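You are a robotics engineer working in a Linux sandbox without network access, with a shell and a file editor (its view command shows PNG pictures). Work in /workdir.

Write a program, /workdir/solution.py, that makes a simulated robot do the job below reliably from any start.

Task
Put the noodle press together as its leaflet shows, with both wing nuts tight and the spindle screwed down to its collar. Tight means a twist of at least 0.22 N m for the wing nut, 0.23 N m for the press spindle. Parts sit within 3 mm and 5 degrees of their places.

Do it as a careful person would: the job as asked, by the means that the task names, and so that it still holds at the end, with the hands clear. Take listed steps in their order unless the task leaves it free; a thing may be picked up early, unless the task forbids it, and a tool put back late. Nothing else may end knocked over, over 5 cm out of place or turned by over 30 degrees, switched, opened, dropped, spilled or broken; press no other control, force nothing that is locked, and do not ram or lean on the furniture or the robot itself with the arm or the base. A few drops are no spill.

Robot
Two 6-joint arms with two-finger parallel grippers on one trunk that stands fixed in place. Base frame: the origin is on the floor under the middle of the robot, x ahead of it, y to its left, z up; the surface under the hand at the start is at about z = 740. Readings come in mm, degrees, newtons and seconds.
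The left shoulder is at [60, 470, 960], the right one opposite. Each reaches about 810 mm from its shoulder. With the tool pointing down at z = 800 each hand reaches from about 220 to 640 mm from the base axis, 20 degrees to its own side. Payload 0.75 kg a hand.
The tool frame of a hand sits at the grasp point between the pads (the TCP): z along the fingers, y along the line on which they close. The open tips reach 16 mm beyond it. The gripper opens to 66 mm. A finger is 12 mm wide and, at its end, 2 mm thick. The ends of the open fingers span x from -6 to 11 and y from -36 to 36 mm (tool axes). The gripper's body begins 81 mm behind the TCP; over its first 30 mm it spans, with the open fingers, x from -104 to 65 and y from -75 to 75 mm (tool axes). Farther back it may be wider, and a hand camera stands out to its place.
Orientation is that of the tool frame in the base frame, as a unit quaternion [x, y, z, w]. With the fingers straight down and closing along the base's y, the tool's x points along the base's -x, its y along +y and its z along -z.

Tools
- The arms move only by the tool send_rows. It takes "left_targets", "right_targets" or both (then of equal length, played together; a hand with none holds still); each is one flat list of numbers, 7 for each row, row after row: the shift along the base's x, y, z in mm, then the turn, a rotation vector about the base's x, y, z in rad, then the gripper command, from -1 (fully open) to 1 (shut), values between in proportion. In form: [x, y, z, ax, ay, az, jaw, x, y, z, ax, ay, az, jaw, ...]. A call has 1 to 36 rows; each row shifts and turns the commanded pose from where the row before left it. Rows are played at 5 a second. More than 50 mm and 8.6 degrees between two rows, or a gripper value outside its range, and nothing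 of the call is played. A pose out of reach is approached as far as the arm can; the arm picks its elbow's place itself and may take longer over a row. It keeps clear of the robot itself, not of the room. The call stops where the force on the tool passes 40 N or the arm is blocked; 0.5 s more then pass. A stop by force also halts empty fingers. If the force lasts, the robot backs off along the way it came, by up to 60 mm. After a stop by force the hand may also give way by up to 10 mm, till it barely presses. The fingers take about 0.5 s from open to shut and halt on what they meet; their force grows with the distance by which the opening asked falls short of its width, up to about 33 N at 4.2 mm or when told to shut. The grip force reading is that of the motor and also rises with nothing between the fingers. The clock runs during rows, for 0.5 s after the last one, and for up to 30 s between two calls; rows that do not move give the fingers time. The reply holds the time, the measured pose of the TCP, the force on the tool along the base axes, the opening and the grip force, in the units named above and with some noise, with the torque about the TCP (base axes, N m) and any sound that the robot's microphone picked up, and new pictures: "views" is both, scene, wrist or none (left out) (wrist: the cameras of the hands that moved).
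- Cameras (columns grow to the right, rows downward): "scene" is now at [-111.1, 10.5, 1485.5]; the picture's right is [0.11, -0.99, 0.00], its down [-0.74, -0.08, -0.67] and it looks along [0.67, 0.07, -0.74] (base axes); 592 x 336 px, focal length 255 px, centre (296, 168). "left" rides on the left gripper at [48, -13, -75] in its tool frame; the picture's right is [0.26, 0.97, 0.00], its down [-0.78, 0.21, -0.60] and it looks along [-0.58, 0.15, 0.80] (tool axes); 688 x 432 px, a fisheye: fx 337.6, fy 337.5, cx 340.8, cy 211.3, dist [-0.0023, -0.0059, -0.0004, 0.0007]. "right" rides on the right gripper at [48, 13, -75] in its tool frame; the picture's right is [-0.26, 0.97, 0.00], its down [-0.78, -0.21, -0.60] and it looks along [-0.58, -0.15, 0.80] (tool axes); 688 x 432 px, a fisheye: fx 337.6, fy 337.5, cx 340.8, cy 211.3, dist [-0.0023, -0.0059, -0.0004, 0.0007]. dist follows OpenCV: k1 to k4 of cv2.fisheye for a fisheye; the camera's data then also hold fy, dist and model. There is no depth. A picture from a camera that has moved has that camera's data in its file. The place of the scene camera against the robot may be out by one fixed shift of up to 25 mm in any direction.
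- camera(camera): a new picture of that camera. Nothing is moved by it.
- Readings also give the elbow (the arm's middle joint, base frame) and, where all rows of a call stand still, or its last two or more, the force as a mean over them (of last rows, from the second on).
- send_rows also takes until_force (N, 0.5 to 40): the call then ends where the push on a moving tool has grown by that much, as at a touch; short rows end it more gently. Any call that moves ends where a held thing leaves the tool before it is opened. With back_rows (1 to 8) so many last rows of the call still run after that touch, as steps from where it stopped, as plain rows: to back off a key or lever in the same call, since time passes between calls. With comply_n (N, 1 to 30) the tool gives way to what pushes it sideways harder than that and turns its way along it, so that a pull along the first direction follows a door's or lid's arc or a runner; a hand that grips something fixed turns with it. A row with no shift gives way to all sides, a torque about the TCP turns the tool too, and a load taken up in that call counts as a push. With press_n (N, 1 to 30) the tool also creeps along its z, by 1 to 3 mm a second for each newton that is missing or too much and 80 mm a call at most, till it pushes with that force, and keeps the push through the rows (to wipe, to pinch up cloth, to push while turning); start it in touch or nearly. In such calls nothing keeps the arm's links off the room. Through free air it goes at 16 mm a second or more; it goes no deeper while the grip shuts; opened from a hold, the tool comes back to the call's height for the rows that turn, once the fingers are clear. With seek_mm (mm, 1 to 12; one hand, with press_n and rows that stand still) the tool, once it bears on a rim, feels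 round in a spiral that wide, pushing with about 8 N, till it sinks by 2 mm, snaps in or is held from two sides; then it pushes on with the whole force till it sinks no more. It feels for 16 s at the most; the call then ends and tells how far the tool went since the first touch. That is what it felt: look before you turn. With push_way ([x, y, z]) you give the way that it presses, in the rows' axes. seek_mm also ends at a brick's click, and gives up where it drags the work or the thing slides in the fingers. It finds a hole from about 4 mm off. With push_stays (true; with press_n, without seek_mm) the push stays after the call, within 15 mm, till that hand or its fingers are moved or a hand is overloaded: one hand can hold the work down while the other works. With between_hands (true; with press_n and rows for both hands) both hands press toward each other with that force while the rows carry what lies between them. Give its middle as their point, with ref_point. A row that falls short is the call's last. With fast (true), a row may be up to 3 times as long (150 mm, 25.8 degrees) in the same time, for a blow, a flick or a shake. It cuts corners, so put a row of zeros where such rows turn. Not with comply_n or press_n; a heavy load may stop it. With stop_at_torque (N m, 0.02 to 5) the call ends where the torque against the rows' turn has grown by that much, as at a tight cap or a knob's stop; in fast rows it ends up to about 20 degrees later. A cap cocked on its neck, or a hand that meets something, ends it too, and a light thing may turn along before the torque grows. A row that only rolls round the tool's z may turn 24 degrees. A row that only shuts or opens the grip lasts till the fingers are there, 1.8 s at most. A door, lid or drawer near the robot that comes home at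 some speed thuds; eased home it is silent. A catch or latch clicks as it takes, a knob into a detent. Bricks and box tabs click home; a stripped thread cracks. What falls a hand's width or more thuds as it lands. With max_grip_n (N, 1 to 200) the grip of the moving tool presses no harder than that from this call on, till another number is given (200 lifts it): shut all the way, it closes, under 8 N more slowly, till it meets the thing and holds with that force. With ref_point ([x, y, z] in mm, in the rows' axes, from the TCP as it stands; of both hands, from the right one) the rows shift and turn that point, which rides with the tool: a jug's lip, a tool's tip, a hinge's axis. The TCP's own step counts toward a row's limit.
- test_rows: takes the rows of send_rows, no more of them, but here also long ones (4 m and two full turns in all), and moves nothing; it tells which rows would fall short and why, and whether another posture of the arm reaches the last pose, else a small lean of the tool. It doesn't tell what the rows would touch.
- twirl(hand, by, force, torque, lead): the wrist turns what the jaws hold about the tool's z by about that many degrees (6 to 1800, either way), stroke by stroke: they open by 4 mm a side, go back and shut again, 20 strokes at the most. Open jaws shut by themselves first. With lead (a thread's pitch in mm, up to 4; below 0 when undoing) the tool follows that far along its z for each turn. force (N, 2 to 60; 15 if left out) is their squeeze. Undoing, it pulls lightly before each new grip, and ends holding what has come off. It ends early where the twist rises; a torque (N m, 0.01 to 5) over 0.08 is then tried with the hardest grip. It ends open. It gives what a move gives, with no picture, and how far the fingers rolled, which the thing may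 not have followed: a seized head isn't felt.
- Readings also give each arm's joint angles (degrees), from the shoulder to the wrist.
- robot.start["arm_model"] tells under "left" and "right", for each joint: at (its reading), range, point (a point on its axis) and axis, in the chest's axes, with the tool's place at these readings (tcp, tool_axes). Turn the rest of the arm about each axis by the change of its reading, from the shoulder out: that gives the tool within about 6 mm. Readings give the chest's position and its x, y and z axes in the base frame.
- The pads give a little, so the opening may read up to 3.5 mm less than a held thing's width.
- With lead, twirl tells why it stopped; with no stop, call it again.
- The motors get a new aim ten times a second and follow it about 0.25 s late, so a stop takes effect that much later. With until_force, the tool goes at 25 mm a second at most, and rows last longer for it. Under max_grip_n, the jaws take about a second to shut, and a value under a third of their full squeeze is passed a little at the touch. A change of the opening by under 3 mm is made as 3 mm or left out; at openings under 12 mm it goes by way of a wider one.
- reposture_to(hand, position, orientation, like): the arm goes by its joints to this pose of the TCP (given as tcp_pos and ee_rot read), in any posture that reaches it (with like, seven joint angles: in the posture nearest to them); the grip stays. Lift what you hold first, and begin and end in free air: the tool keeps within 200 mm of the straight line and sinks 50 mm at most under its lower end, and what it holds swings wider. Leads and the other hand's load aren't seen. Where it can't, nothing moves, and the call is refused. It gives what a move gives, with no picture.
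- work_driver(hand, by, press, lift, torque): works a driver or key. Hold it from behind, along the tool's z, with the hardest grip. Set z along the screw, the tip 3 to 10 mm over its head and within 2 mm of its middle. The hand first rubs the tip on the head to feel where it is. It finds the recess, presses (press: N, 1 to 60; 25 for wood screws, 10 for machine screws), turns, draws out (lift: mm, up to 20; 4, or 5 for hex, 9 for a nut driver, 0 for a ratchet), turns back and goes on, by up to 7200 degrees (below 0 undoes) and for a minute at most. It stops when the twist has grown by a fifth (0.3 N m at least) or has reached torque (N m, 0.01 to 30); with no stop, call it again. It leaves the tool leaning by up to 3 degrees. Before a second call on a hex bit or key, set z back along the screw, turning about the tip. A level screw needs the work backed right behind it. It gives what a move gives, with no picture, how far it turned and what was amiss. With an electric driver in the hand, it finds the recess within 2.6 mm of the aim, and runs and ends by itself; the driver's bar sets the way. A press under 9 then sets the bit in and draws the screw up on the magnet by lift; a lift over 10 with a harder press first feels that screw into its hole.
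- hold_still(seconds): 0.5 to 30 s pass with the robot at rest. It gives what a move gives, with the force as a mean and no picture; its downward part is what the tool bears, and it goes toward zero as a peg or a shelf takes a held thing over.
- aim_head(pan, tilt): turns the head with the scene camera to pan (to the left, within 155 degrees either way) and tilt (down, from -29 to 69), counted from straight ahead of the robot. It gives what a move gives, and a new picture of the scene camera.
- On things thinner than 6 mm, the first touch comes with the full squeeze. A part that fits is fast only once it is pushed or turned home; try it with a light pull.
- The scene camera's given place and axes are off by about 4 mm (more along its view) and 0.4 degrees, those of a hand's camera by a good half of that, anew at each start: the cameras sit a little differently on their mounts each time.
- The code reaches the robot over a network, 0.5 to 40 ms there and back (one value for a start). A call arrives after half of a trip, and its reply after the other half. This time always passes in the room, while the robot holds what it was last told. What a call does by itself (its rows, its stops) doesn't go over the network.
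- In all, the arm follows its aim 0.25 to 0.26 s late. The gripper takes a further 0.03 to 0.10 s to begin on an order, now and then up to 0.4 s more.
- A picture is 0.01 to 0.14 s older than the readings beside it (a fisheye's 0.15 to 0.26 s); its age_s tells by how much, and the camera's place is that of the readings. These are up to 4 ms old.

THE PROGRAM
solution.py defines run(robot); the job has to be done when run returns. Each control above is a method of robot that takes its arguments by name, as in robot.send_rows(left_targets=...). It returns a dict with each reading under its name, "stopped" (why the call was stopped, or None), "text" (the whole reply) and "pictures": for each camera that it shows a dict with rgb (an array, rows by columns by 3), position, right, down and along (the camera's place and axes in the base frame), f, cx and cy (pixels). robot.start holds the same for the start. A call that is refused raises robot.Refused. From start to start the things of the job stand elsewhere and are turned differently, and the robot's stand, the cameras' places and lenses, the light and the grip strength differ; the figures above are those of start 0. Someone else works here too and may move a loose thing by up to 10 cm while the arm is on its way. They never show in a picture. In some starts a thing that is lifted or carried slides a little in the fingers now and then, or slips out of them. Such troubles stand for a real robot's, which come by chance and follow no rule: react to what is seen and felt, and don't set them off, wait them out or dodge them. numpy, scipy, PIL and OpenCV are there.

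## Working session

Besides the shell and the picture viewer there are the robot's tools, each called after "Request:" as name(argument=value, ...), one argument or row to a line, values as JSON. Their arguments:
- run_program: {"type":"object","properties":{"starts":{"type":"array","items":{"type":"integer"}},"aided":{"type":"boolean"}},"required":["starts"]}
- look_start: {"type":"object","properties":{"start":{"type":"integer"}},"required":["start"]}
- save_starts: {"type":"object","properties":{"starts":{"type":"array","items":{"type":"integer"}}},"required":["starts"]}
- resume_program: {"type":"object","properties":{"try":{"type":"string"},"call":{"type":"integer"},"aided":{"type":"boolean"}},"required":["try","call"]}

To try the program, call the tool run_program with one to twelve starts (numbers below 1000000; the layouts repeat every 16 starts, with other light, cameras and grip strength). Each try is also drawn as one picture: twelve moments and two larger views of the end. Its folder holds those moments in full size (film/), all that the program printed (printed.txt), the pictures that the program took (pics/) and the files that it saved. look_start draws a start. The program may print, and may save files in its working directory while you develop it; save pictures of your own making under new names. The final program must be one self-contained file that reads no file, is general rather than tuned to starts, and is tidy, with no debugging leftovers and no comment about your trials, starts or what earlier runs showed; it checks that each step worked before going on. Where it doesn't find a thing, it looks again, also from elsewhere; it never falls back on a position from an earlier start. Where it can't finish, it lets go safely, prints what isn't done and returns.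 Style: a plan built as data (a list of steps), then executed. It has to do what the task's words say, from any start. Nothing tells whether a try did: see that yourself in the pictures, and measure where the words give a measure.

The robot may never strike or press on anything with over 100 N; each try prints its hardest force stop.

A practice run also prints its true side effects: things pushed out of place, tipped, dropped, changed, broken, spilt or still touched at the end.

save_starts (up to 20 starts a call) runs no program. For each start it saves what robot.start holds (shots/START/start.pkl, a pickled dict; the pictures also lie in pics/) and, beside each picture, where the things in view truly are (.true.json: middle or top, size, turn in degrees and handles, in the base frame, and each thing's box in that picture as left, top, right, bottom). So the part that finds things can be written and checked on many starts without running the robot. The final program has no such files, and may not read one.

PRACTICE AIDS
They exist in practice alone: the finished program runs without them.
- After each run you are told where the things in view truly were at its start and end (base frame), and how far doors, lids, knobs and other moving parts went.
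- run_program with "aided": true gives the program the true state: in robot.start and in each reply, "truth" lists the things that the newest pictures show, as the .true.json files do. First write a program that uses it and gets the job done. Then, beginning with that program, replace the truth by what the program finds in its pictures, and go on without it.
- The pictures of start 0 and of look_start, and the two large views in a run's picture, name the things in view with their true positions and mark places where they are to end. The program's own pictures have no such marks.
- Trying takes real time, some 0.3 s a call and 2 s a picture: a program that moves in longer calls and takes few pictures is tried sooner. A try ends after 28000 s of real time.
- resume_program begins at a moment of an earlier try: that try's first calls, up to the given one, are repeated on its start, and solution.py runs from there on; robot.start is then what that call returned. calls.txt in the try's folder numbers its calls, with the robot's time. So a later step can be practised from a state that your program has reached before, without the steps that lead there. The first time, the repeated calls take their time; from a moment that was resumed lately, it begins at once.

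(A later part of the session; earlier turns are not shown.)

```bash
cd /workdir && cat src/l_wrench.py
```

```text
# ------------------------------------------------------------------- screwing
class Wrench:
    """Screws a wing nut or the spindle down: the two fingers are the pins of a wrench, which the tool's roll turns.

    That also works with the tool leaning, as it must at the far end of the arm's reach.
    """
    # grip: the height on the part, once it is down, at which the pins bear; depth: how far their tips reach past it;
    # pins: their opening; clear, back: the opening and the retreat that free them for the way back;
    # wings: the part's axis that they push on; pitch and travel: of the thread; step: degrees for each row
    KINDS = {"nut": dict(grip=12.5, depth=5, pins=26, clear=34, back=33, wings=0, pitch=1.25, travel=7, step=7.2),
             "spindle": dict(grip=75, depth=20.5, pins=42, clear=42, back=52, wings=1, pitch=1.5, travel=8.5, step=4)}
    END, SWEEP, LIMIT = 125, 250, 170  # rolls: where a stroke ends, how long it is, and how far the wrist may go
    TIGHT = 0.38  # N m over the twist that it runs with; some of it is lost between fingers and wings

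    def __init__(self, rig, name):
        self.rig, self.name = rig, name
        self.__dict__.update(self.KINDS[kind_of(name)])
        self.running = []  # the twist at the end of each free stroke
        self.overshoot = 0.0  # how much deeper than asked the pins come to rest
        cost, self.hand, self.lean = min(self.stances(), key=lambda stance: stance[0])
        if not np.isfinite(cost):
            raise Setback("the %s is out of reach" % name)
        self.arm = rig.arms[self.hand]

    def point(self):
        return apply(seat_of(self.rig, self.name), (self.grip - self.travel) * Z)

    def postures(self, hand, lean, back, rolls):
        q = self.rig.belief.joints(hand, pose(self.point(), lean) @ pose((self.depth - 16.3 - back) * Z))
        return np.array([np.r_[q[:5], np.radians(roll)] for roll in rolls])

    def stances(self):
        """(cost, hand, the tool's lean) for all ways to stand over the part."""
        rig, rolls = self.rig, np.linspace(-self.END, self.END, 11)
        bodies = rig.keep_out + rig.bodies([self.name])
        for hand in HANDS:
            out = unit((self.point() - shoulder(hand)) * [1, 1, 0])
            for tilt in range(0, 40, 2):
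                lean = rot(np.cross(out, Z), tilt) @ np.c_[-out, np.cross(Z, out), -Z]
                q = np.vstack([self.postures(hand, lean, back, rolls) for back in (0, self.back + 15)])
                room = hand_clearance(*rig.belief.links(hand, q), self.clear, bodies).min()
                yield strain(q).max() + (tilt / 15) ** 2 + np.exp(-max(room, -3) / 3), hand, lean

    def posture(self, roll, back=0.0):
        return self.postures(self.hand, self.lean, back, [roll])[0]

    def tool(self, roll, back=0.0):
        return self.rig.belief.tool(self.hand, self.posture(roll, back))

    def rolled(self):
        return np.degrees(self.arm.aim[5])

    def off(self):
        """How far the pins are from where they should be."""
        return self.rig.tool(self.hand)[:3, 3] - self.tool(self.rolled())[:3, 3]

    def twist(self):
        return -np.array(self.rig.reply[self.hand + "_wrist_torque"]) @ self.rig.tool(self.hand)[:3, 2]

    def roll(self, to, step, **options):
        rolls = np.linspace(self.rolled(), to, 1 + max(1, int(np.ceil(abs(to - self.rolled()) / step))))[1:]
        return self.rig.play(self.hand, [np.r_[self.arm.aim[:5], np.radians(roll)] for roll in rolls], touching=True, **options)

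    def across(self):
        """The roll at which the fingers stand on either side of the part's wings."""
        wings = self.rig.where(self.name)[:3, self.wings]
        return min(range(-165, 15, 5), key=lambda roll: abs(self.tool(roll)[:3, 1] @ wings))

    def approach(self):
        rig, hand = self.rig, self.hand
        self.arm.opening = FULL_OPENING
        go(rig, hand, self.tool(self.across(), self.back + 15), [self.tool(roll) for roll in np.linspace(-self.END, self.END, 7)])
        rig.anchor(hand)
        rig.belief.loosen(self.name, "pose", spread_of((0.3, 0.3, 0.5), (0.3, 0.3, 10)))
        rig.look(hand, self.name)
        self.arm.opening = self.clear
        rig.settle(hand, self.tool(self.across(), self.back), 1.5, 3, -self.lean[:, 2])

    def engage(self):
        """Brings the pins down between the wings. True if they got there."""
        rig, arm = self.rig, self.arm
        if not rig.glide(self.hand, self.tool(self.rolled(), self.overshoot), 12.0, touching=True):
            return False
        arm.side, arm.opening = np.zeros(6), self.pins
        if not rig.play(self.hand, [], still=2):
            return False
        off = self.off()
        self.overshoot = np.clip(self.overshoot - 0.5 * off[2], -4, 7)
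        return arm.width < self.pins + 4 and np.hypot(*off[:2]) < 8 and off[2] < 9

    def release(self):
        """Takes the pins off the wings, and up."""
        self.roll(self.rolled() - 24, 12)
        self.arm.opening = self.clear
        for _ in range(3):  # a call ends early when the part is felt to leave the fingers
            if self.rig.glide(self.hand, self.tool(self.rolled(), self.back), 14.0, touching=True):
                break

    def tighten(self):
        """Turns on in small steps from where the twist began to rise. True if the part became tight."""
        free = np.clip(np.median(self.running or [0.15]), 0.08, 0.22)
        self.arm.aim = self.posture(self.rolled())
        for count in range(50):
            self.roll(self.rolled() + 1.3, 2)
            if self.twist() > free + self.TIGHT:
                return True
            if self.rolled() > self.LIMIT or count > 6 and self.twist() < free + 0.08:
                break
        return False

    def run(self):
        """True if the part became tight; False if the pins lost it on the way."""
        self.approach()
        tight = False
        for _ in range(int(2 * self.travel / self.pitch) + 6):
            engaged = self.engage()
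            runs = engaged and self.roll(self.END, self.step, stop_at_torque=0.16)
            centred = engaged and np.hypot(*self.off()[:2]) < 12
            if centred and runs:
                self.running.append(self.twist())
            elif centred:
                tight = self.tighten()
            self.release()
            if not (centred and runs):
                break
            self.roll(self.END - self.SWEEP, 22)
            self.arm.bias[:5] += 0.3 * (self.arm.aim - self.arm.q)[:5]
        self.rig.glide(self.hand, self.tool(self.rolled(), self.back + 15), 12.0)
        self.rig.jolted()
        return tight


def screw(rig, name):
    """Puts a nut or the spindle on its thread, screws it tight, and sees that it is all the way down."""
    fit(rig, name)
    wrench = Wrench(rig, name)
    for _ in range(8):
        if wrench.run():
            break
        fit(rig, name)
    else:
        raise Setback("the %s didn't become tight" % name)
    if not seen_in_seat(rig, name) or rig.where(name)[2, 3] > seat_of(rig, name)[2, 3] - wrench.travel + 1.5:
        raise Setback("the %s is tight, but not down" % name)
```

```bash
cd /workdir && cat src/k_move.py src/m_plan.py
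```

```text
# ---------------------------------------------------- taking and setting down
def resting_spread(mm, degrees):
    """How far off a part that rests on the bench may be."""
    return spread_of((mm, mm, 0.4), (0.4, 0.4, degrees))


def headroom(name, part, tool):
    """How far a tool has to rise for its fingertips to be over the part."""
    return apply(part, shape_of(name).corners)[:, 2].max() - apply(tool, PAD)[2] + 15


def rise_by(rig, hand, height):
    rig.arms[hand].relax()
    return rig.glide(hand, shifted(rig.tool(hand), height * Z), 10.0)


def push_down(rig, hand, depth):
    """Sends a hand further down in steps, but no further once it bears on something."""
    steps, bearing = int(np.ceil(depth / 5)), rig.reply[hand + "_contact_force"][2] + 8
    for _ in range(steps):
        if rig.reply[hand + "_contact_force"][2] < bearing:
            rig.glide(hand, shifted(rig.belief.tool(hand, rig.arms[hand].aim), -depth / steps * Z), 3.0, touching=True)


def descend(rig, hand, goal):
    """Lowers a hand to a pose. If friction leaves it short, it is sent further, for as long as it follows."""
    rig.glide(hand, goal, 6.0, touching=True)
    before, short = np.inf, rig.tool(hand)[2, 3] - goal[2, 3]
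    while 2.5 < short < before - 1:
        push_down(rig, hand, min(short, 5))
        before, short = short, rig.tool(hand)[2, 3] - goal[2, 3]


def shut_on(rig, plan):
    """Shuts the fingers. True if they hold the part as planned.

    A nut is held lightly, and by its wings only if they lie square between the pads: else it would shoot out.
    """
    arm, width = rig.arms[plan.hand], plan.grasp["width"]
    if kind_of(plan.name) != "nut":
        rig.fingers(plan.hand, 0, pushing=not plan.grasp["fits"])
    else:
        rig.fingers(plan.hand, 0, pushing=True, force=6)
        if plan.grasp["fits"] and arm.width < width - 0.5:
            return False
        rig.fingers(plan.hand, 0, pushing=True, force=12)
    return abs(arm.width - width) < 5 if plan.grasp["fits"] else arm.width > 1.5


def take(rig, plan):
    """Grips a part as planned, and lifts it."""
    name, hand, arm, sink = plan.name, plan.hand, rig.arms[plan.hand], handling(plan.name).sink
    held = inv(rig.where(name)) @ plan.start @ plan.grasp["tool"]

    def target(rise):
        return shifted(rig.where(name) @ held, rise * Z)

    def refind():
        return rig.look(hand, "board", name).found[name]

    above, lift = headroom(name, rig.where(name), target(0)), lift_for(rig, name)
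    arm.opening = plan.grasp["opening"]
    go(rig, hand, target(above + 30), [target(0)])
    rig.belief.loosen(name, "pose", resting_spread(3, 4))
    seen, lead = refind(), np.zeros(3)
    for _ in range(3):
        rig.glide(hand, target(above + 2))
        if not (refind() or seen):
            raise Lost("the %s is not where it was" % name)
        rig.settle(hand, target(above - 3), 1.5, 4)
        descend(rig, hand, shifted(target(1 + sink / 3), lead))
        off = difference(rig.tool(hand), target(1 + sink / 3))[:3]
        if np.linalg.norm((off * [1, 1, 0.5]) @ target(0)[:3, :3] * [1, 0.6, 1]) < 2.5:
            break
        seen, lead = False, lead - np.clip(off, -4, 4) * [0.6, 0.6, 0]
        rig.belief.loosen(name, "pose", resting_spread(2, 3))
    if sink:
        push_down(rig, hand, 1 + 4 * sink / 3)
    if not shut_on(rig, plan):
        rig.misses.append((hand, target(0)))
        rig.fingers(hand, plan.grasp["opening"])
        rise_by(rig, hand, above + 20)
        raise Lost("the fingers missed the " + name)
    grip = inv(rig.tool(hand)) @ rig.where(name) @ held @ inv(plan.grasp["tool"])
    off = untwist(pose(-PAD) @ grip @ plan.grasp["tool"] @ pose(PAD)) * [1, 0, 1, 0, 1, 0]
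    arm.held, arm.held_width = name, arm.width
    rig.belief.put(name, hand, pose(PAD) @ twist(off) @ pose(-PAD) @ inv(plan.grasp["tool"]),
                   spread_of((1.5, 0.4, 1.5), (4, 4, 4) if kind_of(name) == "nut" else (2, 4, 2)), PAD)
    height = rig.tool(hand)[2, 3]
    rise_by(rig, hand, lift + 5)
    if rig.tool(hand)[2, 3] < height + lift / 3:
        let_go(rig, plan, None, rig.where(name), resting_spread(4, 8))
        raise Setback("the %s doesn't come free" % name)


def check_grip(rig, hand, *names):
    """Looks at the part in a hand, which may have slid in the fingers. True if it was seen."""
    name = rig.arms[hand].held
    rig.belief.loosen(name, "pose", spread_of((1, 0.1, 1), (0.5, 2, 0.5)))
    view = rig.look(hand, name, *names)
    if not view.found[name]:
        rig.belief.loosen(name, "pose", spread_of((6, 1, 6), (4, 14, 4)))
        rig.see(view, name)
    return view.found[name]


def grasp_of(rig, hand):
    """The grasp that a hand really has, as an array of one."""
    tool, width = inv(rig.grip(hand)), rig.arms[hand].width
    return np.array([(tool, tool, 0, width, min(width + 14, FULL_OPENING), True)], GRASP)


def let_go(rig, plan, carrier, T, spread):
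    """Opens the fingers and lifts them off the part, which is then believed to be at T on the carrier."""
    hand, arm = plan.hand, rig.arms[plan.hand]
    above = headroom(plan.name, rig.where(plan.name), rig.tool(hand))
    arm.held = None
    rig.belief.put(plan.name, carrier, T, spread)
    rig.fingers(hand, arm.width + 13)
    rise_by(rig, hand, max(above, plan.retreat) + 10)


def set_down(rig, plan):
    """Puts the held part down at its stop-over."""
    name, hand = plan.name, plan.hand
    tool = plan.end @ plan.grasp["tool"]
    go(rig, hand, shifted(tool, 40 * Z), [tool], 30.0)
    check_grip(rig, hand, "board")
    level = plan.end @ inv(rig.grip(hand))
    if np.isfinite(strain(rig.belief.joints(hand, level))) and angle_between(level[:3, 2], tool[:3, 2]) < 15:
        tool = level
    tips = [(PAD[0], side * rig.arms[hand].width / 2, 16) for side in (1, -1)]
    tool = shifted(tool, (BOARD_TOP - apply(tool, np.vstack([apply(rig.grip(hand), shape_of(name).corners), tips]))[:, 2].min()) * Z)
    rig.glide(hand, shifted(tool, 10 * Z), 10.0, touching=True)
    rig.glide(hand, shifted(tool, -3 * Z), 3.0, touching=True)
    let_go(rig, plan, None, plan.end, resting_spread(4, 8))


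def put_away(rig, hand):
    """Puts down what a hand holds, wherever that is easiest: so that it rests steadily, or else as it hangs."""
    name, grasp, plans = rig.arms[hand].held, grasp_of(rig, hand), []
    lowest = max(apply(rig.grip(hand), shape_of(name).corners)[:, 2].max(), 17)
    for rests, steady in stop_overs(rig, name):
        alike = (rests[:, None] @ handling(name).likes).reshape(-1, 4, 4)
        hanging = pose(np.r_[apply(rests[0], shape_of(name).centre)[:2], BOARD_TOP + lowest], STRAIGHT_DOWN) @ spins(12) @ rig.grip(hand)
        for ends, extra in ((alike, 0 if steady else 3), (hanging, 4)):
            costs = ease(rig, hand, pose(6 * Z) @ ends, grasp, (40, 0), rig.keep_out + rig.bodies([name]))[-1, :, 0]
            plans.append(Carry(costs.min() + extra, name, hand, None, grasp[0], ends[costs.argmin()]))
    plans = [plan for plan in plans if np.isfinite(plan.cost)]
    if not plans:
        raise Setback("there is no place to put the %s down" % name)
    set_down(rig, min(plans, key=lambda plan: plan.cost))


# -------------------------------------------------------------------- fitting
LEDGE = 192.0  # where the rods widen, under their threads
SUPPORTS = {"die": "cradle", "barrel": "die", "piston": "barrel", "spindle": "bar"}
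THREADED = ("nut", "spindle")


class Fitting:
    """Brings a held part to its seat, while the other hand looks on."""

    def __init__(self, rig, plan):
        self.rig, self.plan, self.name, self.hand = rig, plan, plan.name, plan.hand
        self.how = handling(plan.name)
        self.support = SUPPORTS.get(kind_of(plan.name), "base")
        self.seen = [self.name] + [self.support] * (self.support != "base")
        self.end = inv(rig.where("base")) @ plan.end
        self.onlooker = other(plan.hand)

    def seat(self, x=None):
        """The seat, centred on what bears the part."""
        base = self.rig.where("base", x)
        off = apply(inv(base) @ self.rig.where(self.support, x), shape_of(self.support).centre) * [1, 1, 0]
        return base @ shifted(self.end, off)

    def target(self, rise):
        return shifted(self.seat(), rise * Z) @ inv(self.rig.grip(self.hand))

    def offset(self, x=None):
        return inv(self.seat(x)) @ self.rig.where(self.name, x)

    def rise(self):
        return self.offset()[2, 3]

    def doubt(self):
        """How unsure it is how the part lies over its seat: in mm, and in which direction."""
        covariance = self.rig.belief.doubt(self.offset)
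        sizes, axes = np.linalg.eigh(covariance[:2, :2] + np.diag([covariance[5, 5] * self.how.span ** 2, 0]))
        return np.sqrt(sizes[1]), self.rig.where(self.name)[:3, :2] @ axes[:, 1]

    def hover(self):
        """Holds the part over its seat. If it has slid far in the fingers, the way in is planned anew."""
        rig, hand, plan = self.rig, self.hand, self.plan
        go(rig, hand, self.target(self.how.entry + 18), [self.target(plan.fall)], 30.0)
        if not check_grip(rig, hand, *self.seen[1:]):
            raise Setback("the %s has slid in the fingers" % self.name)
        slid = untwist(rig.grip(hand) @ plan.grasp["tool"])
        if np.linalg.norm(slid[:3]) > 9 or np.degrees(np.linalg.norm(slid[3:])) > 12:
            plan.grasp = grasp_of(rig, hand)[0]
            falls, ends, costs = putting_costs(rig, hand, self.name, plan.grasp[None], rig.keep_out + rig.bodies([self.name]))
            if not np.isfinite(costs.min()):
                raise Setback("the %s can't be fitted as it is held now" % self.name)
            f, e, _ = np.unravel_index(costs.argmin(), costs.shape)
            plan.fall, self.end = falls[f], inv(rig.where("base")) @ ends[e]
            self.hover()

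    def survey(self):
        """Has the other hand look at part and seat, each time across the direction that is least sure."""
        rig = self.rig
        way = rig.belief.joints(self.hand, np.array([self.target(rise) for rise in np.linspace(self.plan.fall, self.how.entry + 35, 5)]))
        avoid = [body for q in way for body in rig.arm_bodies(self.hand, q)]
        for count in range(3):
            size, direction = self.doubt()
            if count and size < 0.5:
                break
            point = self.seat()[:3, 3] + (self.how.entry + 6) * Z
            posture = vantage(rig, self.onlooker, point, self.how.elevations[0], 130 + self.how.span / 2, direction, self.seen, avoid=avoid)
            look_from(rig, self.onlooker, posture, *self.seen)

    def line_up(self):
        for _ in range(3):
            self.rig.settle(self.hand, self.target(self.how.entry + 5), 0.8, 4)
            self.rig.look(self.onlooker, *self.seen)
            off = self.offset()
            if np.hypot(*off[:2, 3]) + abs(rotvec(off)[2]) * self.how.span < 1.1:
                break

    def watch(self):
        """Looks at the part after a push, which may have moved it in the fingers."""
        self.rig.belief.loosen(self.name, "pose", spread_of((0.7, 0.1, 0.7), (0.5, 2, 0.5)))
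        self.rig.jolted(0.4)
        self.rig.look(self.onlooker, *self.seen)

    def enter(self, feeling):
        """Tries to start the part into its seat, straight or by feeling round for it. True if it went in, at both ends."""
        rig, hand, how = self.rig, self.hand, self.how
        if feeling:
            rig.send(hand, rig.arms[hand].rows([rig.arms[hand].aim] * 2), press_n=2, seek_mm=4, push_way=[0, 0, -1])
        else:
            rig.glide(hand, self.target(how.entry - (7 if how.span else 10)), 3.0, touching=True)
        self.watch()
        return self.rise() + how.span * abs(self.offset()[2, 1]) < how.entry - (2 if how.span else 4)

    def lower(self):
        """Slides the part down to where it is let go: in short steps, so that a catch isn't forced but stirred free."""
        rig, hand, fall, catches = self.rig, self.hand, self.plan.fall, 0
        ledge = LEDGE - self.end[2, 3] if self.support == "base" else -np.inf
        enough = fall + (6 if fall else 2.5)
        while self.rise() > enough and catches < 8:
            near_ledge = -8 < self.rise() - ledge < 10
            rise = max(self.rise() - (6 if near_ledge else 18), fall - 3, ledge - 4 if self.rise() > ledge + 2 else -np.inf)
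            if not rig.glide(hand, self.target(rise), 5.0, touching=True):
                break
            if self.rise() > max(rise + (2.5 if near_ledge or rise < 0 else 6), enough):
                catches += 1
                if self.how.span or catches % 3 == 0:
                    self.watch()
                    if not self.how.span or angle_between(self.offset()[:3, 2], Z) > 2.5:
                        rig.glide(hand, self.target(self.rise()), 3.0, touching=True)
                rig.stir(hand, 3, min(1 + catches, 4), self.how.span / 700)

    def run(self):
        rig = self.rig
        for attempt in range(6):
            self.hover()
            self.survey()
            self.line_up()
            if self.enter(feeling=attempt % 3 == 2):
                break
            rig.glide(self.hand, self.target(self.how.entry + 18), 8.0)
        else:
            raise Setback("the %s won't go in" % self.name)
        self.lower()
        rig.jolted()
        let_go(rig, self.plan, "base", inv(rig.where("base")) @ self.seat(), self.how.play)


def accept_if_seated(rig, name, T):
    """True if a part that was seen at T sits in its seat; the belief then has it on the press."""
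    how, offset = handling(name), inv(seat_of(rig, name)) @ T
    beside = np.hypot(*offset[:2, 3]) + how.span * abs(offset[0, 1])
    if beside > 6 or not -13 < offset[2, 3] < 4.5 or angle_between(offset[:3, 2], Z) > 6:
        return False
    level = pose(offset[:3, 3] * [0, 0, kind_of(name) in THREADED], rot(Z, yaw_of(offset[:3, 0])))
    rig.belief.put(name, "base", pose(SEATS[name]) @ level, how.play)
    return True


def seen_in_seat(rig, name):
    """Looks along the way into a part's seat. True if it is all the way in. The belief has it where it was seen, or not at all."""
    how, shape, views = handling(name), shape_of(name), []
    point = apply(seat_of(rig, name), shape.centre)
    way_in = Shape().drum(25 + how.span, 0, how.entry + shape.corners[:, 2].max(), BLACK), seat_of(rig, name)
    rises, turned, spread = np.arange(0, how.entry + 10, 20), spins(1), spread_of((1.4, 1.4, 7), (2, 2, 0.5))
    if kind_of(name) in THREADED:
        turned, spread = spins(12)[:6], spread_of((1, 1, 7), (2, 2, 10))
    if name == "piston":  # part of the way down, the barrel's rim would pass for its top
        point, rises, spread = point + 25 * Z, np.r_[0, 42:80:7], spread_of((0.8, 0.8, 2.5), (2, 2, 0.5))
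    for view in islice(views_of(rig, name, point, how.elevations[1], 130 + shape.radius, [way_in]), 2):
        if name in SUPPORTS:
            rig.see(view, SUPPORTS[name])
        views.append(view)
        seat, others = seat_of(rig, name), rig.bodies([name])
        best = max((fit_near(views, shape, shifted(seat @ spin, rise * Z), spread, others) for rise in rises for spin in turned), key=merit)
        if best.share > how.shows and merit(best) > 2 and accept_if_seated(rig, name, best.pose):
            return True
    if best.share > how.shows + 0.06 and merit(best) > 10:
        rig.belief.put(name, None, best.pose, spread_of(1, 1))
    else:
        rig.lose(name)
    return False


def carry(rig, plan):
    take(rig, plan)
    if plan.fall is None:
        set_down(rig, plan)
    else:
        Fitting(rig, plan).run()


def fit(rig, name):
    """Brings a part to its seat, by way of stop-overs if need be, and sees that it sits there."""
    for _ in range(5):
        over_seat = np.linalg.norm((rig.middle(name) - seat_of(rig, name)[:3, 3])[:2]) < 30 and rig.middle(name)[2] > BOARD_TOP + 70
        if over_seat and seen_in_seat(rig, name):
            return
        locate(rig, name)
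        if accept_if_seated(rig, name, rig.where(name)):
            return
        carry(rig, plan_carry(rig, name))
    raise Setback("the %s doesn't sit" % name)


def fetch_early(rig):
    """Moves those parts to a free spot that the hands couldn't take well once the press has grown."""
    order = list(SEATS)
    for count, name in enumerate(order):
        if count and name not in ON_STAND:
            later = rig.keep_out + rig.bodies(order[:count + 1]) + [(shape_of(part), seat_of(rig, part)) for part in order[:count]]
            if easiest(rig, name, later) > easiest(rig, name, rig.keep_out + rig.bodies([name])) + STOP_OVER + 1:
                locate(rig, name)
                carry(rig, plan_carry(rig, name, later))


def easiest(rig, name, bodies):
    return min(costs.min() for costs in taking_costs(rig, name, bodies)[1].values())


# -------------------------------------------------------------------- the job
PLAN = [
    ("find the press", find_press),
    ("find the parts", survey),
    ("fetch parts that will be hard to reach", fetch_early),
    ("slide the cradle plate down the rods", fit, "cradle"),
    ("set the die in the cradle, cup up", fit, "die"),
    ("stand the barrel in the die", fit, "barrel"),
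    ("drop the piston into the barrel, seat up", fit, "piston"),
    ("put the first sleeve on its rod", fit, "sleeve left"),
    ("put the second sleeve on its rod", fit, "sleeve right"),
    ("lay the cross bar on the sleeves", fit, "bar"),
    ("screw the first wing nut tight", screw, "nut left"),
    ("screw the second wing nut tight", screw, "nut right"),
    ("screw the spindle down to its collar", screw, "spindle"),
]
TRIES = 8


def stand_clear(rig):
    """Puts down what the hands hold, and parks them."""
    for hand, arm in rig.arms.items():
        if rig.clearance(hand)(arm.q[None])[0] < 5:
            if not arm.held and arm.opening < 1:
                rig.fingers(hand, 25)
            rise_by(rig, hand, 40)
    for hand, arm in rig.arms.items():
        if arm.held:
            park(rig, other(hand))
            put_away(rig, hand)
    with suppress(Blocked):  # then the other arm has to leave first
        park(rig, HANDS[1])
    for hand in HANDS:
        park(rig, hand)


def recover(rig):
    """Starts afresh after a setback, with empty hands and a new look at the press."""
    stand_clear(rig)
    if "base" in rig.belief.anchors:
        rig.jolted(6)
        look_at_base(rig, call_nearer_hand(rig, rig.middle("base")))


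def perform(rig, task, action, *arguments):
    """True if a step was done, at the first try or at a later one."""
    for attempt in range(TRIES):
        try:
            if attempt:
                recover(rig)
            action(rig, *arguments)
            return True
        except (Setback, rig.robot.Refused) as setback:
            print("Setback at '%s': %s." % (task, setback))
    return False


def run(robot):
    rig = Rig(robot)
    to_do = list(PLAN)
    while to_do and perform(rig, *to_do[0]):
        print("Done: %s." % to_do.pop(0)[0])
    for task, *_ in to_do:
        print("NOT done: %s." % task)
    if not perform(rig, "stand clear", stand_clear):
        print("NOT done: stand clear.")
```

```bash
cd /workdir && cat src/c_kit.py src/j_layout.py src/j_search.py src/k_look.py
```

```text
# ------------------------------------------------------------------- the kit
# Each thing's origin is the middle of its underside (the board's: of its top); long things lie along y.
ROD = 70.0  # how far the rods stand from the middle of the base


def base_shape():
    shape = Shape(2.0)
    shape.box((-60, -105, 0), (60, 105, 18.4), RED, 3.3)
    for y in (ROD, -ROD):
        shape.drum(10.8, 24.4, 75, RED, (0, y), rings=(False, True), weight=0.6)
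        shape.ring((0, y), 18.4, 15.8, weight=0.6)
        shape.drum(3.8, 75, 210, GREY, (0, y), rings=(False, True))
    return shape


def nut_shape():
    shape = Shape(0.7).drum(9, 0.5, 12.25, YELLOW, bore=(5.1, 0.5, 12.25))
    outline = np.array([(8.7, 3.6), (19.75, 9.5), (19.75, 22), (12, 22), (8.7, 15)])
    for side in (1, -1):
        faces = [np.c_[side * outline[:, 0], np.full(5, y), outline[:, 1]] for y in (2, -2)]
        shape.hull(np.vstack(faces), YELLOW)
        for face in faces:
            for a, b in zip(face, face[1:]):
                shape.line(a, b)
        for a, b in zip(faces[0][1:4], faces[1][1:4]):
            shape.line(a, b)
    return shape


KIT = {
    "base": base_shape(),
    "board": Shape(5.0).box((-170, -370, -12), (170, 370, 0), GREY, 4, weight=0.5),
    "stand": Shape(2.0).box((-35, -75, 0), (35, 75, 10), YELLOW, 2).drum(17.8, 10, 46, YELLOW, (0, -50), (7, 10, 46), weight=0.6),
    "cradle": Shape().box((-31, -88, 0), (31, 88, 14), GREY, holes=[(0, ROD, 4.6), (0, -ROD, 4.6), (0, 0, 24.3)]),
    "die": Shape().drum(22.5, 0, 8, YELLOW, rings=(True, False)).drum(29, 8, 24, YELLOW, bore=(25.4, 10.5, 24)),
    "barrel": Shape().drum(24.4, 0, 75, GREY, bore=(21.8, 0, 75)),
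    "piston": Shape().drum(20.4, 0, 57.5, WHITE),
    "sleeve": Shape().drum(10.7, 0, 90, BLACK, bore=(5.1, 0, 90)),
    "bar": Shape().box((-16, -88, 0), (16, 88, 16), RED, holes=[(0, ROD, 4.5), (0, -ROD, 4.5), (0, 0, 6)]),
    "nut": nut_shape(),
    "spindle": Shape().box((-8, -34, 64.5), (8, 34, 82), YELLOW, 5).drum(10.3, 36.8, 43, GREY).drum(5.4, 0, 64.5, GREY, rings=(True, False)),
}


def kind_of(name):
    return name.split()[0]


def shape_of(name):
    return KIT[kind_of(name)]


def finger_shape(side):
    """A finger, with the inner edge of its tip in the plane y = 0 of the tool frame."""
    shape, mirror = Shape(0.5), np.array([1, side, 1])
    tip = np.array([(-1.34, 0, 16.3), (8.35, 0, 16.4), (8.35, 2.3, 16.4), (-1.34, 2.3, 16.3)]) * mirror
    knuckle = np.array([(-21.5, 5.6, -39), (19.7, 5.6, -39), (19.7, 25.6, -39), (-21.5, 22, -39)]) * mirror
    shape.hull(np.vstack([tip, knuckle]), BLACK)
    shape.hull(np.array([(x, y, z) for x in (-22, 25) for y, z in ((4, -39), (30, -39), (0, -81), (35, -81))]) * mirror, BLACK)
    shape.line(tip[0], tip[1], margin=1.5)
    for corner, share in ((0, 0.83), (2, 0.48)):
        shape.line(tip[corner], tip[corner] + share * (knuckle[corner] - tip[corner]), margin=1.5)
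    return shape


FINGERS = {side: finger_shape(side) for side in (1, -1)}


def palm_shape():
    """The gripper's body in the tool frame: rail, motor, the tall block on its back, and the camera."""
    shape = Shape(4.0)
    for low, high in (((-28, -75, -115), (25, 75, -81)), ((-30, -32, -220), (28, 32, -115)),
                      ((-60, -15, -135), (-28, 15, -108)), ((25, -21, -100), (62, 21, -70))):
        shape.box(low, high, BLACK)
    shape.hull(np.array([(x, y, z) for x, z in ((-104, -86), (-55, -108), (-55, -135), (-104, -135)) for y in (-23, 23)]), BLACK)
    return shape


def block(low, high):
    return Shape(20.0).box(low, high, BLACK)


PALM = palm_shape()
LINK = block((-28, -28, -20), (28, 28, 300))


# ---------------------------------------------------------------- the bench
BOARD_TOP, TABLE_TOP = 752.0, 740.0
SEATS = {  # where each part ends, from the middle of the base's underside
    "cradle": (0, 0, 75), "die": (0, 0, 81), "barrel": (0, 0, 91.5), "piston": (0, 0, 91.5),
    "sleeve left": (0, ROD, 89), "sleeve right": (0, -ROD, 89), "bar": (0, 0, 179),
    "nut left": (0, ROD, 202), "nut right": (0, -ROD, 202), "spindle": (0, 0, 165.5)}
ON_STAND = {"sleeve left": (0, 58, 10), "sleeve right": (0, 8, 10), "spindle": (0, -50, 10)}
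BENCH = (  # what loose parts lie on: a thing, the corners of a level patch in its frame, and that patch's height over the board
    ("board", (-198, -560), (220, 540), -12), ("board", (-170, -370), (170, 370), 0),
    ("stand", (-35, -75), (35, 75), 10), ("base", (-60, -105), (60, 105), 18.4))
STOREYS = (("cradle", (-31, -88), (31, 88), 89), ("bar", (-16, -88), (16, 88), 195))  # where on the press a slipped part may land
OVERLOOKS = (  # two sets of points on the board, over which the hands see all of the bench
    ((0, 400, 0), (0, 210, 0), (-90, 20, 0), (-20, -330, 0), (70, -110, 0)),
    ((70, 430, 0), (-110, 330, 0), (90, 110, 0), (-120, -170, 0), (50, -400, 0)))


def seat_of(rig, name):
    return rig.where("base") @ pose(SEATS[name])


def floors_of(rig, name, near=None, reach=80):
    """Where a part is looked for: levels, each with a function that gives the exact height at some points, or nan beyond its bounds."""

    def heights(patches, points):
        found = np.full(len(points), np.nan)
        for frame, low, high, height in patches:
            local = apply(frame, points)[:, :2]
            found[np.all((local > low) & (local < high), 1)] = BOARD_TOP + height
        return found if near is None else np.where(np.linalg.norm((points - near)[:, :2], axis=1) < reach, found, np.nan)

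    levels = {0: [patch for patch in BENCH if patch[0] in rig.belief.anchors]}
    if name in rig.last_seen:
        levels.update({patch[-1]: [patch] for patch in STOREYS if is_fitted(rig, patch[0])})
    return [(BOARD_TOP + level, partial(heights, [(inv(rig.where(thing)), *rest) for thing, *rest in patches]))
            for level, patches in levels.items()]


def is_fitted(rig, name):
    return name in rig.belief.anchors and rig.belief.carrier(name) == "base"


def keep_out_zones(rig):
    """The table, the robot's own deck and arm mounts, the leaflet behind all of the kit, and what lies left of the board."""
    board = rig.where("board")
    far = max(185, *(apply(inv(board) @ T, shape.corners)[:, 0].max() for shape, T in rig.bodies()))
    leaflet = Shape().hull(np.array([(far + x, y, z) for y in (-300, 340) for x, z in ((0, -12), (215, -12), (65, 260), (215, 260))]), WHITE)
    heap = Shape().drum(95, -12, 135, RED, (167, 530))
    zones = [(block((-300, -1200, 640), (1200, 1200, TABLE_TOP)), np.eye(4)), (block((-300, -620, 640), (180, 620, 840)), np.eye(4)),
             (leaflet, board), (heap, board)]
    return zones + [(block((-75, -75, -130), (75, 75, 50)), pose(shoulder(hand))) for hand in HANDS]


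# ------------------------------------------------------------ finding things
def yawed(turns, step, period=360):
    return [rot(Z, yaw) @ R for R in turns for yaw in np.arange(0, period, step)]


LIES = {  # the ways in which each kind of thing may lie
    "base": yawed([UPRIGHT], 10, 180), "stand": yawed([UPRIGHT], 10),
    "cradle": yawed([UPRIGHT, rot(Y, 90)], 10, 180), "bar": yawed([UPRIGHT, rot(Y, 90)], 10, 180),
    "die": [UPRIGHT, OVER] + yawed([rot(X, 22)], 45),
    "barrel": [UPRIGHT] + yawed([ON_SIDE], 15, 180), "piston": [UPRIGHT] + yawed([ON_SIDE], 15, 180),
    "sleeve": [UPRIGHT] + yawed([ON_SIDE], 12, 180), "spindle": yawed([rot(Y, 93)], 15) + yawed([UPRIGHT, OVER], 20, 180),
    "nut": yawed([UPRIGHT], 20, 180) + yawed([ON_SIDE @ rot(Z, roll) for roll in (-15, 15)], 20)}


def propped_lies(name):
    """The ways in which a part may lean on other things after a fall."""
    rolls = range(0, 180, 36) if handling(name).turns == 2 else [0]
    return yawed([rot(X, tilt) @ rot(Z, roll) for tilt in range(20, 180, 24) for roll in rolls], 24)


def merit(fit):
    return fit.support - 0.3 * fit.expected


def sightings(view, shape, turns, level, floor, others, count=4):
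    """The likeliest poses of a shape in a view, with their blur in mm. It lies on a floor at about this level."""
    eye, colour = view.pose[:3, 3], shape.colour
    scale = view.focal[0] / (1.2 * max(eye[2] - level, 100))
    blur = min((2, 4, 8), key=lambda b: abs(np.log(20 * b / (shape.radius * scale))))
    tile = min(30 * blur, 72)
    pixels = np.stack(np.meshgrid(*(np.arange(tile / 2, size + tile / 4, tile) for size in view.size)), -1).reshape(-1, 2)
    steps = np.linspace(-tile / 2, tile / 2, 1 + int(tile / 1.4 / blur))
    grid = np.stack(np.meshgrid(steps, steps), -1).reshape(-1, 2)
    found = []
    for pixel in pixels:
        rays = view.rays(np.vstack([pixel, pixel + grid]))
        if rays[:, 2].max() > -0.25:
            continue
        places = eye + rays * (level + shape.centre[2] / 2 - eye[2]) / rays[:, 2:]
        heights = floor(places[1:])
        usable = np.isfinite(heights) & view.inside(pixel + grid)
        if colour in (RED, YELLOW):
            usable &= sample(view.patches(colour, 3 * blur), (pixel + grid)[None])[0] > 0.1
        if not usable.any():
            continue
        middle = np.r_[places[1:][usable, :2].mean(0), heights[usable].max()]
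        moves = np.c_[places[1:, :2], heights][usable] - middle
        for R in turns:
            T = resting(shape, R, middle)
            edges = Edges(view, [(shape, T)], others, 1.5 * blur)
            if len(edges) > 8:
                shifts = np.tensordot(moves, edges.motion(pose(middle))[..., :3], (1, 2))
                score = (edges.coarse_scores(shifts, blur) - 0.2 * edges.weight.sum()) * blur
                found.append((score.max(), shifted(T, moves[score.argmax()])))
    chosen = []
    for _, T in sorted(found, key=lambda f: -f[0])[:20 * count]:
        near = [np.linalg.norm(apply(T, shape.centre) - apply(C, shape.centre)) < 0.5 * shape.radius for C in chosen]
        if sum(near) < 2 and len(chosen) < count:
            chosen.append(T)
    return [(T, blur / scale) for T in chosen]


def fit_near(views, shape, T, spread, others, tries=2):
    return Fit(views, [(shape, T)], pose(apply(T, shape.centre)), spread, others).search(tries)


def gaps_to(bodies, points):
    return np.min([body.distance(apply(inv(T), points), hollow=True) for body, T in bodies] or [np.inf], 0)


def hunt(views, name, floors, others, askew=0.1, lies=None):
    """Fits of a thing that lies somewhere in the views, best first. With askew = 1 it may be propped up on something."""
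    shape, fits = shape_of(name), []
    for view, floor in product(views, floors):
        for T, blur in sightings(view, shape, lies or LIES[kind_of(name)], *floor, others):
            spread = spread_of((blur + 3 * askew, blur + 3 * askew, 6 * askew), np.array([0, 0, 4]) + askew * min(12, 400 / shape.radius))
            fit = fit_near([view], shape, T, spread, others)
            if fit.share > 0.25 and np.mean(gaps_to(others, apply(fit.pose, shape.inner[:200])) < 1) < 0.5:
                fits.append(fit_near(views, shape, fit.pose, spread, others))
    return sorted(fits, key=merit, reverse=True)


def grounded(shape, T, supports):
    """A fitted pose, levelled if it nearly is, and let down (or up) onto what is just under it."""
    for axis in T[:3, :3].T:
        if np.hypot(*axis[:2]) * shape.radius < 2.5:
            T = about(apply(T, shape.centre), align(axis, np.sign(axis[2]) * Z)) @ T
            break
    points = apply(T, shape.samples[shape.samples[:, 7] == 0, :3] if shape.solids[0][0] == "drum" else shape.corners)
    for rise in np.arange(-6, 8, 0.25):
        if gaps_to(supports, points + rise * Z).min() > 0:
            return shifted(T, rise * Z) if rise > -6 else T
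    return T


def seat_mark(views, T):
    """How plainly the views show the round, bluish steel seat on top of a piston at T. Below 0, that end is seen to be bare."""
    circle, marks = spins(24)[:, :3, 0], []
    centres = np.array([[(x, y, 58)] for x in range(-4, 5) for y in range(-4, 5)])
    for view in views:
        to_eye = view.pose[:3, 3] - apply(T, 58 * Z)
        if unit(to_eye) @ T[:3, 2] > 0.45 and np.linalg.norm(to_eye) < 280 and view.inside(view.project(apply(T, 58 * Z)), 20):
            inner, outer = (sample(view.rgb, view.project(apply(T, centres + radius * circle))) for radius in (6, 9.5))
            step = np.median(np.log((outer + 5) / (inner + 5)), 1)
            mark = np.max(step[:, 0] - step[:, 2] + 0.3 * np.abs(step.mean(1))) - 0.028
            marks.append(max(mark, 0) if np.median(outer.max(-1)) > 240 else mark)  # glare may hide it
    return max(marks, default=0.0)


# ------------------------------------------------------- looking with a hand
def rest_posture(hand):
    return np.radians([-10 if hand == "left" else 10, -25, 115, 0, 80, 0])


def park(rig, hand):
    if np.linalg.norm((rig.arms[hand].q - rest_posture(hand)) * LEVERS) > 60:
        rig.travel(hand, rest_posture(hand))


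def call_nearer_hand(rig, point):
    """The hand that is nearer to a point; the other one gets out of the way."""
    hand = min(HANDS, key=lambda hand: np.linalg.norm(point - shoulder(hand)))
    park(rig, other(hand))
    return hand


def go(rig, hand, tool, onward=(), speed=40.0):
    """Takes a hand to a pose. First the other arm makes way, if it is near that pose or the onward ones."""
    postures = rig.belief.joints(hand, np.array([tool, *onward]))
    if rig.clearance(hand, bodies=rig.arm_bodies(other(hand)))(postures).min() < ROOMY:
        park(rig, other(hand))
    try:
        rig.travel(hand, postures[0], speed)
    except Blocked:
        park(rig, other(hand))
        rig.travel(hand, postures[0], speed)


def vantage(rig, hand, point, elevation, distance, across=None, but=(), reach=15, avoid=()):
    """A posture in which a hand's camera has a free view of all within reach of a point, and of as much of the base as it can.

    If it can be, the view is across a given direction. The hand keeps clear of the bodies to avoid.
    """
    arm = rig.arms[hand]
    grid = np.meshgrid(np.arange(0, 360, 20), np.minimum(elevation + np.array([-10, 0, 12, 25]), 88),
                       distance * np.array([1, 1.25, 1.6, 2.1]), [18, 36, 54], np.arange(0, 360, 30))
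    azimuth, up, far, aim, roll = (g.ravel() for g in grid)
    R = Rotation.from_euler("ZYZ", np.c_[azimuth, -90 - up, roll], degrees=True).as_matrix()
    eyes = point - far[:, None] * R[:, :, 2]
    tools = np.tile(np.eye(4), (len(R), 1, 1))
    tools[:, :3, :3] = R @ turns(1, np.radians(aim))
    tools[:, :3, 3] = eyes - tools[:, :3, :3] @ arm.mounts[0][:3, 3]
    q = rig.belief.joints(hand, tools)
    cost = strain(q) + 2 * np.log(far / distance) + ((up - elevation) / 25) ** 2 + np.linalg.norm((q - arm.q) * LEVERS, axis=1) / 1500
    if across is not None:
        cost += 2.5 * (unit(R[:, :2, 2]) @ unit(across[:2])) ** 2
    order = np.argsort(cost)[:min(2000, np.isfinite(cost).sum())]
    order = order[rig.clearance(hand, FULL_OPENING, rig.obstacles(hand) + list(avoid))(q[order]) > ROOMY - 1]
    if not len(order):
        raise Setback("there is no place to look from")
    for shape, T in rig.arm_bodies(other(hand)) + rig.keep_out + rig.bodies(["base", "board", *but]):
        for offset in 8 * spins(4)[:, :3, 0]:
            depth = shape.cast(apply(inv(T), point + offset), unit(eyes[order] - point) @ T[:3, :3], 2.0)[0]
            cost[order] += 0.6 * (depth < far[order])
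    ring = spins(8)[:, :3, 0]
    around = point + np.vstack([reach * ring, 0.5 * reach * ring[::2], 15 * Z, -15 * Z])
    marks = apply(rig.where("base"), [(x, y, 18) for x in (-60, 60) for y in (-105, 0, 105)] + [(0, y, z) for y in (-ROD, ROD) for z in (70, 200)])
    shown = arm.sees(np.einsum("nkj,nji->nki", np.vstack([around, marks]) - tools[order, None, :3, 3], tools[order, :3, :3]))
    cost[order] -= 0.25 * shown[:, :len(around)].sum(1) + 0.12 * shown[:, len(around):].sum(1)
    return q[order[cost[order].argmin()]]


def look_from(rig, hand, posture, *names):
    rig.arms[hand].opening = FULL_OPENING
    rig.travel(hand, posture)
    return rig.look(hand, *names)


def views_of(rig, name, point, elevation, distance, avoid=()):
    """Views of a place where a part may be, each from across the one before."""
    hand, across = call_nearer_hand(rig, point), None
    while True:
        view = look_from(rig, hand, vantage(rig, hand, point, elevation, distance, across, [name], shape_of(name).radius, avoid), "board")
        across = point - view.pose[:3, 3]
        yield view


def overlook(rig, points):
    """Views from high over some points, and the scene camera's."""
    views = []
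    for point in points:
        hand = call_nearer_hand(rig, point)
        views.append(look_from(rig, hand, vantage(rig, hand, point, 78, 320, reach=140), "board"))
    park(rig, hand)
    return views + [rig.look("scene", "board")]


# -------------------------------------------------------- finding the parts
def look_at_base(rig, hand):
    """Corrects the belief about an arm and the base by each other."""
    point = apply(rig.where("base"), 40 * Z)
    park(rig, other(hand))
    for elevation in (60, 40, 80):
        view = look_from(rig, hand, vantage(rig, hand, point, elevation, 330, reach=120), "board")
        if view.found["base"]:
            return view
    raise Setback("the %s hand doesn't see the base" % hand)


def find_press(rig):
    """Finds the base, which stands in the middle of the board, and calibrates all cameras on it."""
    rig.keep_out = [(block((180, -600, 640), (1200, 600, BOARD_TOP + 205)), np.eye(4))]
    for hand in HANDS:
        park(rig, hand)
    ahead = BOARD_TOP, lambda p: np.where(np.all(np.abs(p[:, :2] - (480, 0)) < (270, 450), 1), BOARD_TOP, np.nan)
    for pan in (0, 25, -25):
        view = rig.picture("scene", rig.call("aim_head", pan=pan, tilt=48))
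        fits = hunt([view], "base", [ahead], [])
        if fits and fits[0].share > 0.42:
            break
    else:
        raise Setback("the base of the press doesn't show")
    middle = pose((*fits[0].pose[:2, 3], BOARD_TOP), rot(Z, wrap(yaw_of(fits[0].pose[:3, 0]), 180)))
    rig.belief.put("board", None, middle, spread_of((25, 25, 0), (0, 0, 1.5)))
    rig.belief.put("base", "board", np.eye(4), spread_of((1, 1, 0), (0, 0, 0.2)))
    rig.see(view, "base")
    rig.keep_out = keep_out_zones(rig)
    for hand in HANDS:
        rig.gauge(look_at_base(rig, hand))
    rig.belief.fix("board")
    rig.keep_out = keep_out_zones(rig)


def lay(rig, name, T):
    """A loose thing was seen at T."""
    rig.belief.put(name, None, grounded(shape_of(name), T, rig.keep_out[:1] + rig.bodies([name])), spread_of((1, 1, 0.5), (0.5, 0.5, 1)))
    rig.keep_out = keep_out_zones(rig)


def can_rest(rig, name, T):
    """Whether a thing at T would lie on the bench or on what stands there: neither sunk in nor afloat."""
    shape, bench = shape_of(name), floors_of(rig, name)[0][1]
    gap = gaps_to(rig.keep_out[:1] + rig.bodies([name]), apply(T, shape.inner)).min()
    return abs(gap) < 8 and np.isfinite(bench(apply(T, [shape.centre]))[0])


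def examine(rig, name, T):
    """Looks closely, from two sides, for a part at or near a pose. True if it lies there; the belief then has it."""
    shape = shape_of(name)
    point = apply(T, shape.centre)
    near = Shape().drum(130, TABLE_TOP, point[2] + min(shape.radius, 45), BLACK, point[:2]), np.eye(4)  # it may have been moved
    views = list(islice(views_of(rig, name, point, 60, 120 + 1.4 * shape.radius, [near]), 2))
    others, loose = rig.bodies([name, "board"]), spread_of(3, min(8, 250 / shape.radius))
    fits = [fit_near(views, shape, T, loose, others)]
    if fits[0].share < 0.55 or name not in rig.belief.anchors:
        fits += hunt(views, name, floors_of(rig, name, point), others, askew=1)
    fits = [fit for fit in fits if is_sure(name, fit) and can_rest(rig, name, fit.pose)]
    if fits:
        lay(rig, name, max(fits, key=merit).pose)
        if name == "piston":
            tell_ends_apart(rig, views)
    return bool(fits)


def tell_ends_apart(rig, views):
    """Finds out which end of the piston has the seat. If it lies, a hand looks at both."""
    flips, axis = (np.eye(4), about(29 * Z, OVER)), rig.where("piston")[:3, 2]
    for side in (1, -1) if abs(axis[2]) < 0.5 else ():
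        point = rig.middle("piston") + 42 * side * axis
        hand = call_nearer_hand(rig, point)
        views.append(look_from(rig, hand, vantage(rig, hand, point, 35, 130, np.cross(axis, Z)), "board"))
        rig.belief.loosen("piston", "pose", spread_of(2, 2))
        rig.see(views[-1], "piston")
    lay(rig, "piston", max((rig.where("piston") @ flip for flip in flips), key=lambda T: seat_mark(views, T)))


def is_sure(name, fit):
    """Whether a fit is the part itself. The more telling its colour, the fewer of its edges have to show."""
    shape = shape_of(name)
    telling = shape.colour not in (GREY, WHITE)
    gaps = [body.distance(apply(inv(T) @ fit.pose, shape.corners)).min() for body, T in fit.others if body.colour == shape.colour]
    if kind_of(name) == "nut" and min(gaps, default=np.inf) < 3 and (fit.support < 100 or min(gaps) < -5):
        return False  # a corner of something else that is yellow
    return fit.support > 20 and fit.share > (0.27 if telling else 0.38) and fit.fill() > max(0.45, 1.65 - 2.5 * fit.share - 0.3 * telling)


def searches(rig, name, views):
    """Lists of fits for a missing part: round where it was last seen, all over the bench, and last of all propped up on something."""
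    near = rig.last_seen.get(name)
    if near is not None:
        close = overlook(rig, [np.r_[near[:2], BOARD_TOP] + side * Y for side in (50, -50)])
        yield hunt(close, name, floors_of(rig, name), rig.bodies(["board"]), 0.5)
    for taken, points in zip((views, None), OVERLOOKS):
        yield hunt(taken or overlook(rig, apply(rig.where("board"), points)), name, floors_of(rig, name), rig.bodies(["board"]), 0.5)
    if near is not None and kind_of(name) in HANDLING:
        yield hunt(close, name, floors_of(rig, name, near, 150), rig.bodies(["board"]), 1, propped_lies(name))


def locate(rig, name, views=None):
    """Finds a loose part: where it was, or else at the likeliest places of each search."""
    if name in rig.belief.anchors:
        if examine(rig, name, rig.where(name)):
            return
        rig.lose(name)
    tried = []
    for fits in searches(rig, name, views):
        most = len(tried) + 2
        for fit in sorted(fits, key=lambda fit: not is_sure(name, fit)):
            point = apply(fit.pose, shape_of(name).centre)
            if len(tried) < most and all(np.linalg.norm(point - place) > 30 or merit(fit) > worth + 15 for place, worth in tried):
                tried.append((point, merit(fit)))
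                if examine(rig, name, fit.pose):
                    return
    raise Setback("the %s is nowhere to be seen" % name)


def survey(rig):
    """Finds all parts."""
    views, unsure = overlook(rig, apply(rig.where("board"), OVERLOOKS[0])), []
    for name in ("stand", "bar", "cradle", "die", "barrel", "piston", "nut left", "nut right"):
        rig.belief.anchors.pop(name, None)
        fits = hunt(views, name, floors_of(rig, name), rig.bodies(["board"]), askew=0.3)
        if fits and is_sure(name, fits[0]):
            lay(rig, name, fits[0].pose)
        elif name == "stand":
            locate(rig, name, views)
        else:
            unsure.append(name)
        if name == "stand":
            for part, place in ON_STAND.items():
                rig.belief.put(part, None, rig.where(name) @ pose(place, rot(Z, 90)), spread_of((2, 2, 0.5), (0.5, 0.5, 5)))
    for name in unsure:
        locate(rig, name, views)
    nuts = sorted((rig.where(name) for name in ("nut left", "nut right")), key=lambda T: -T[1, 3])
    for name, T in zip(("nut left", "nut right"), nuts):
        rig.belief.put(name, None, T, spread_of(1, 1))
```

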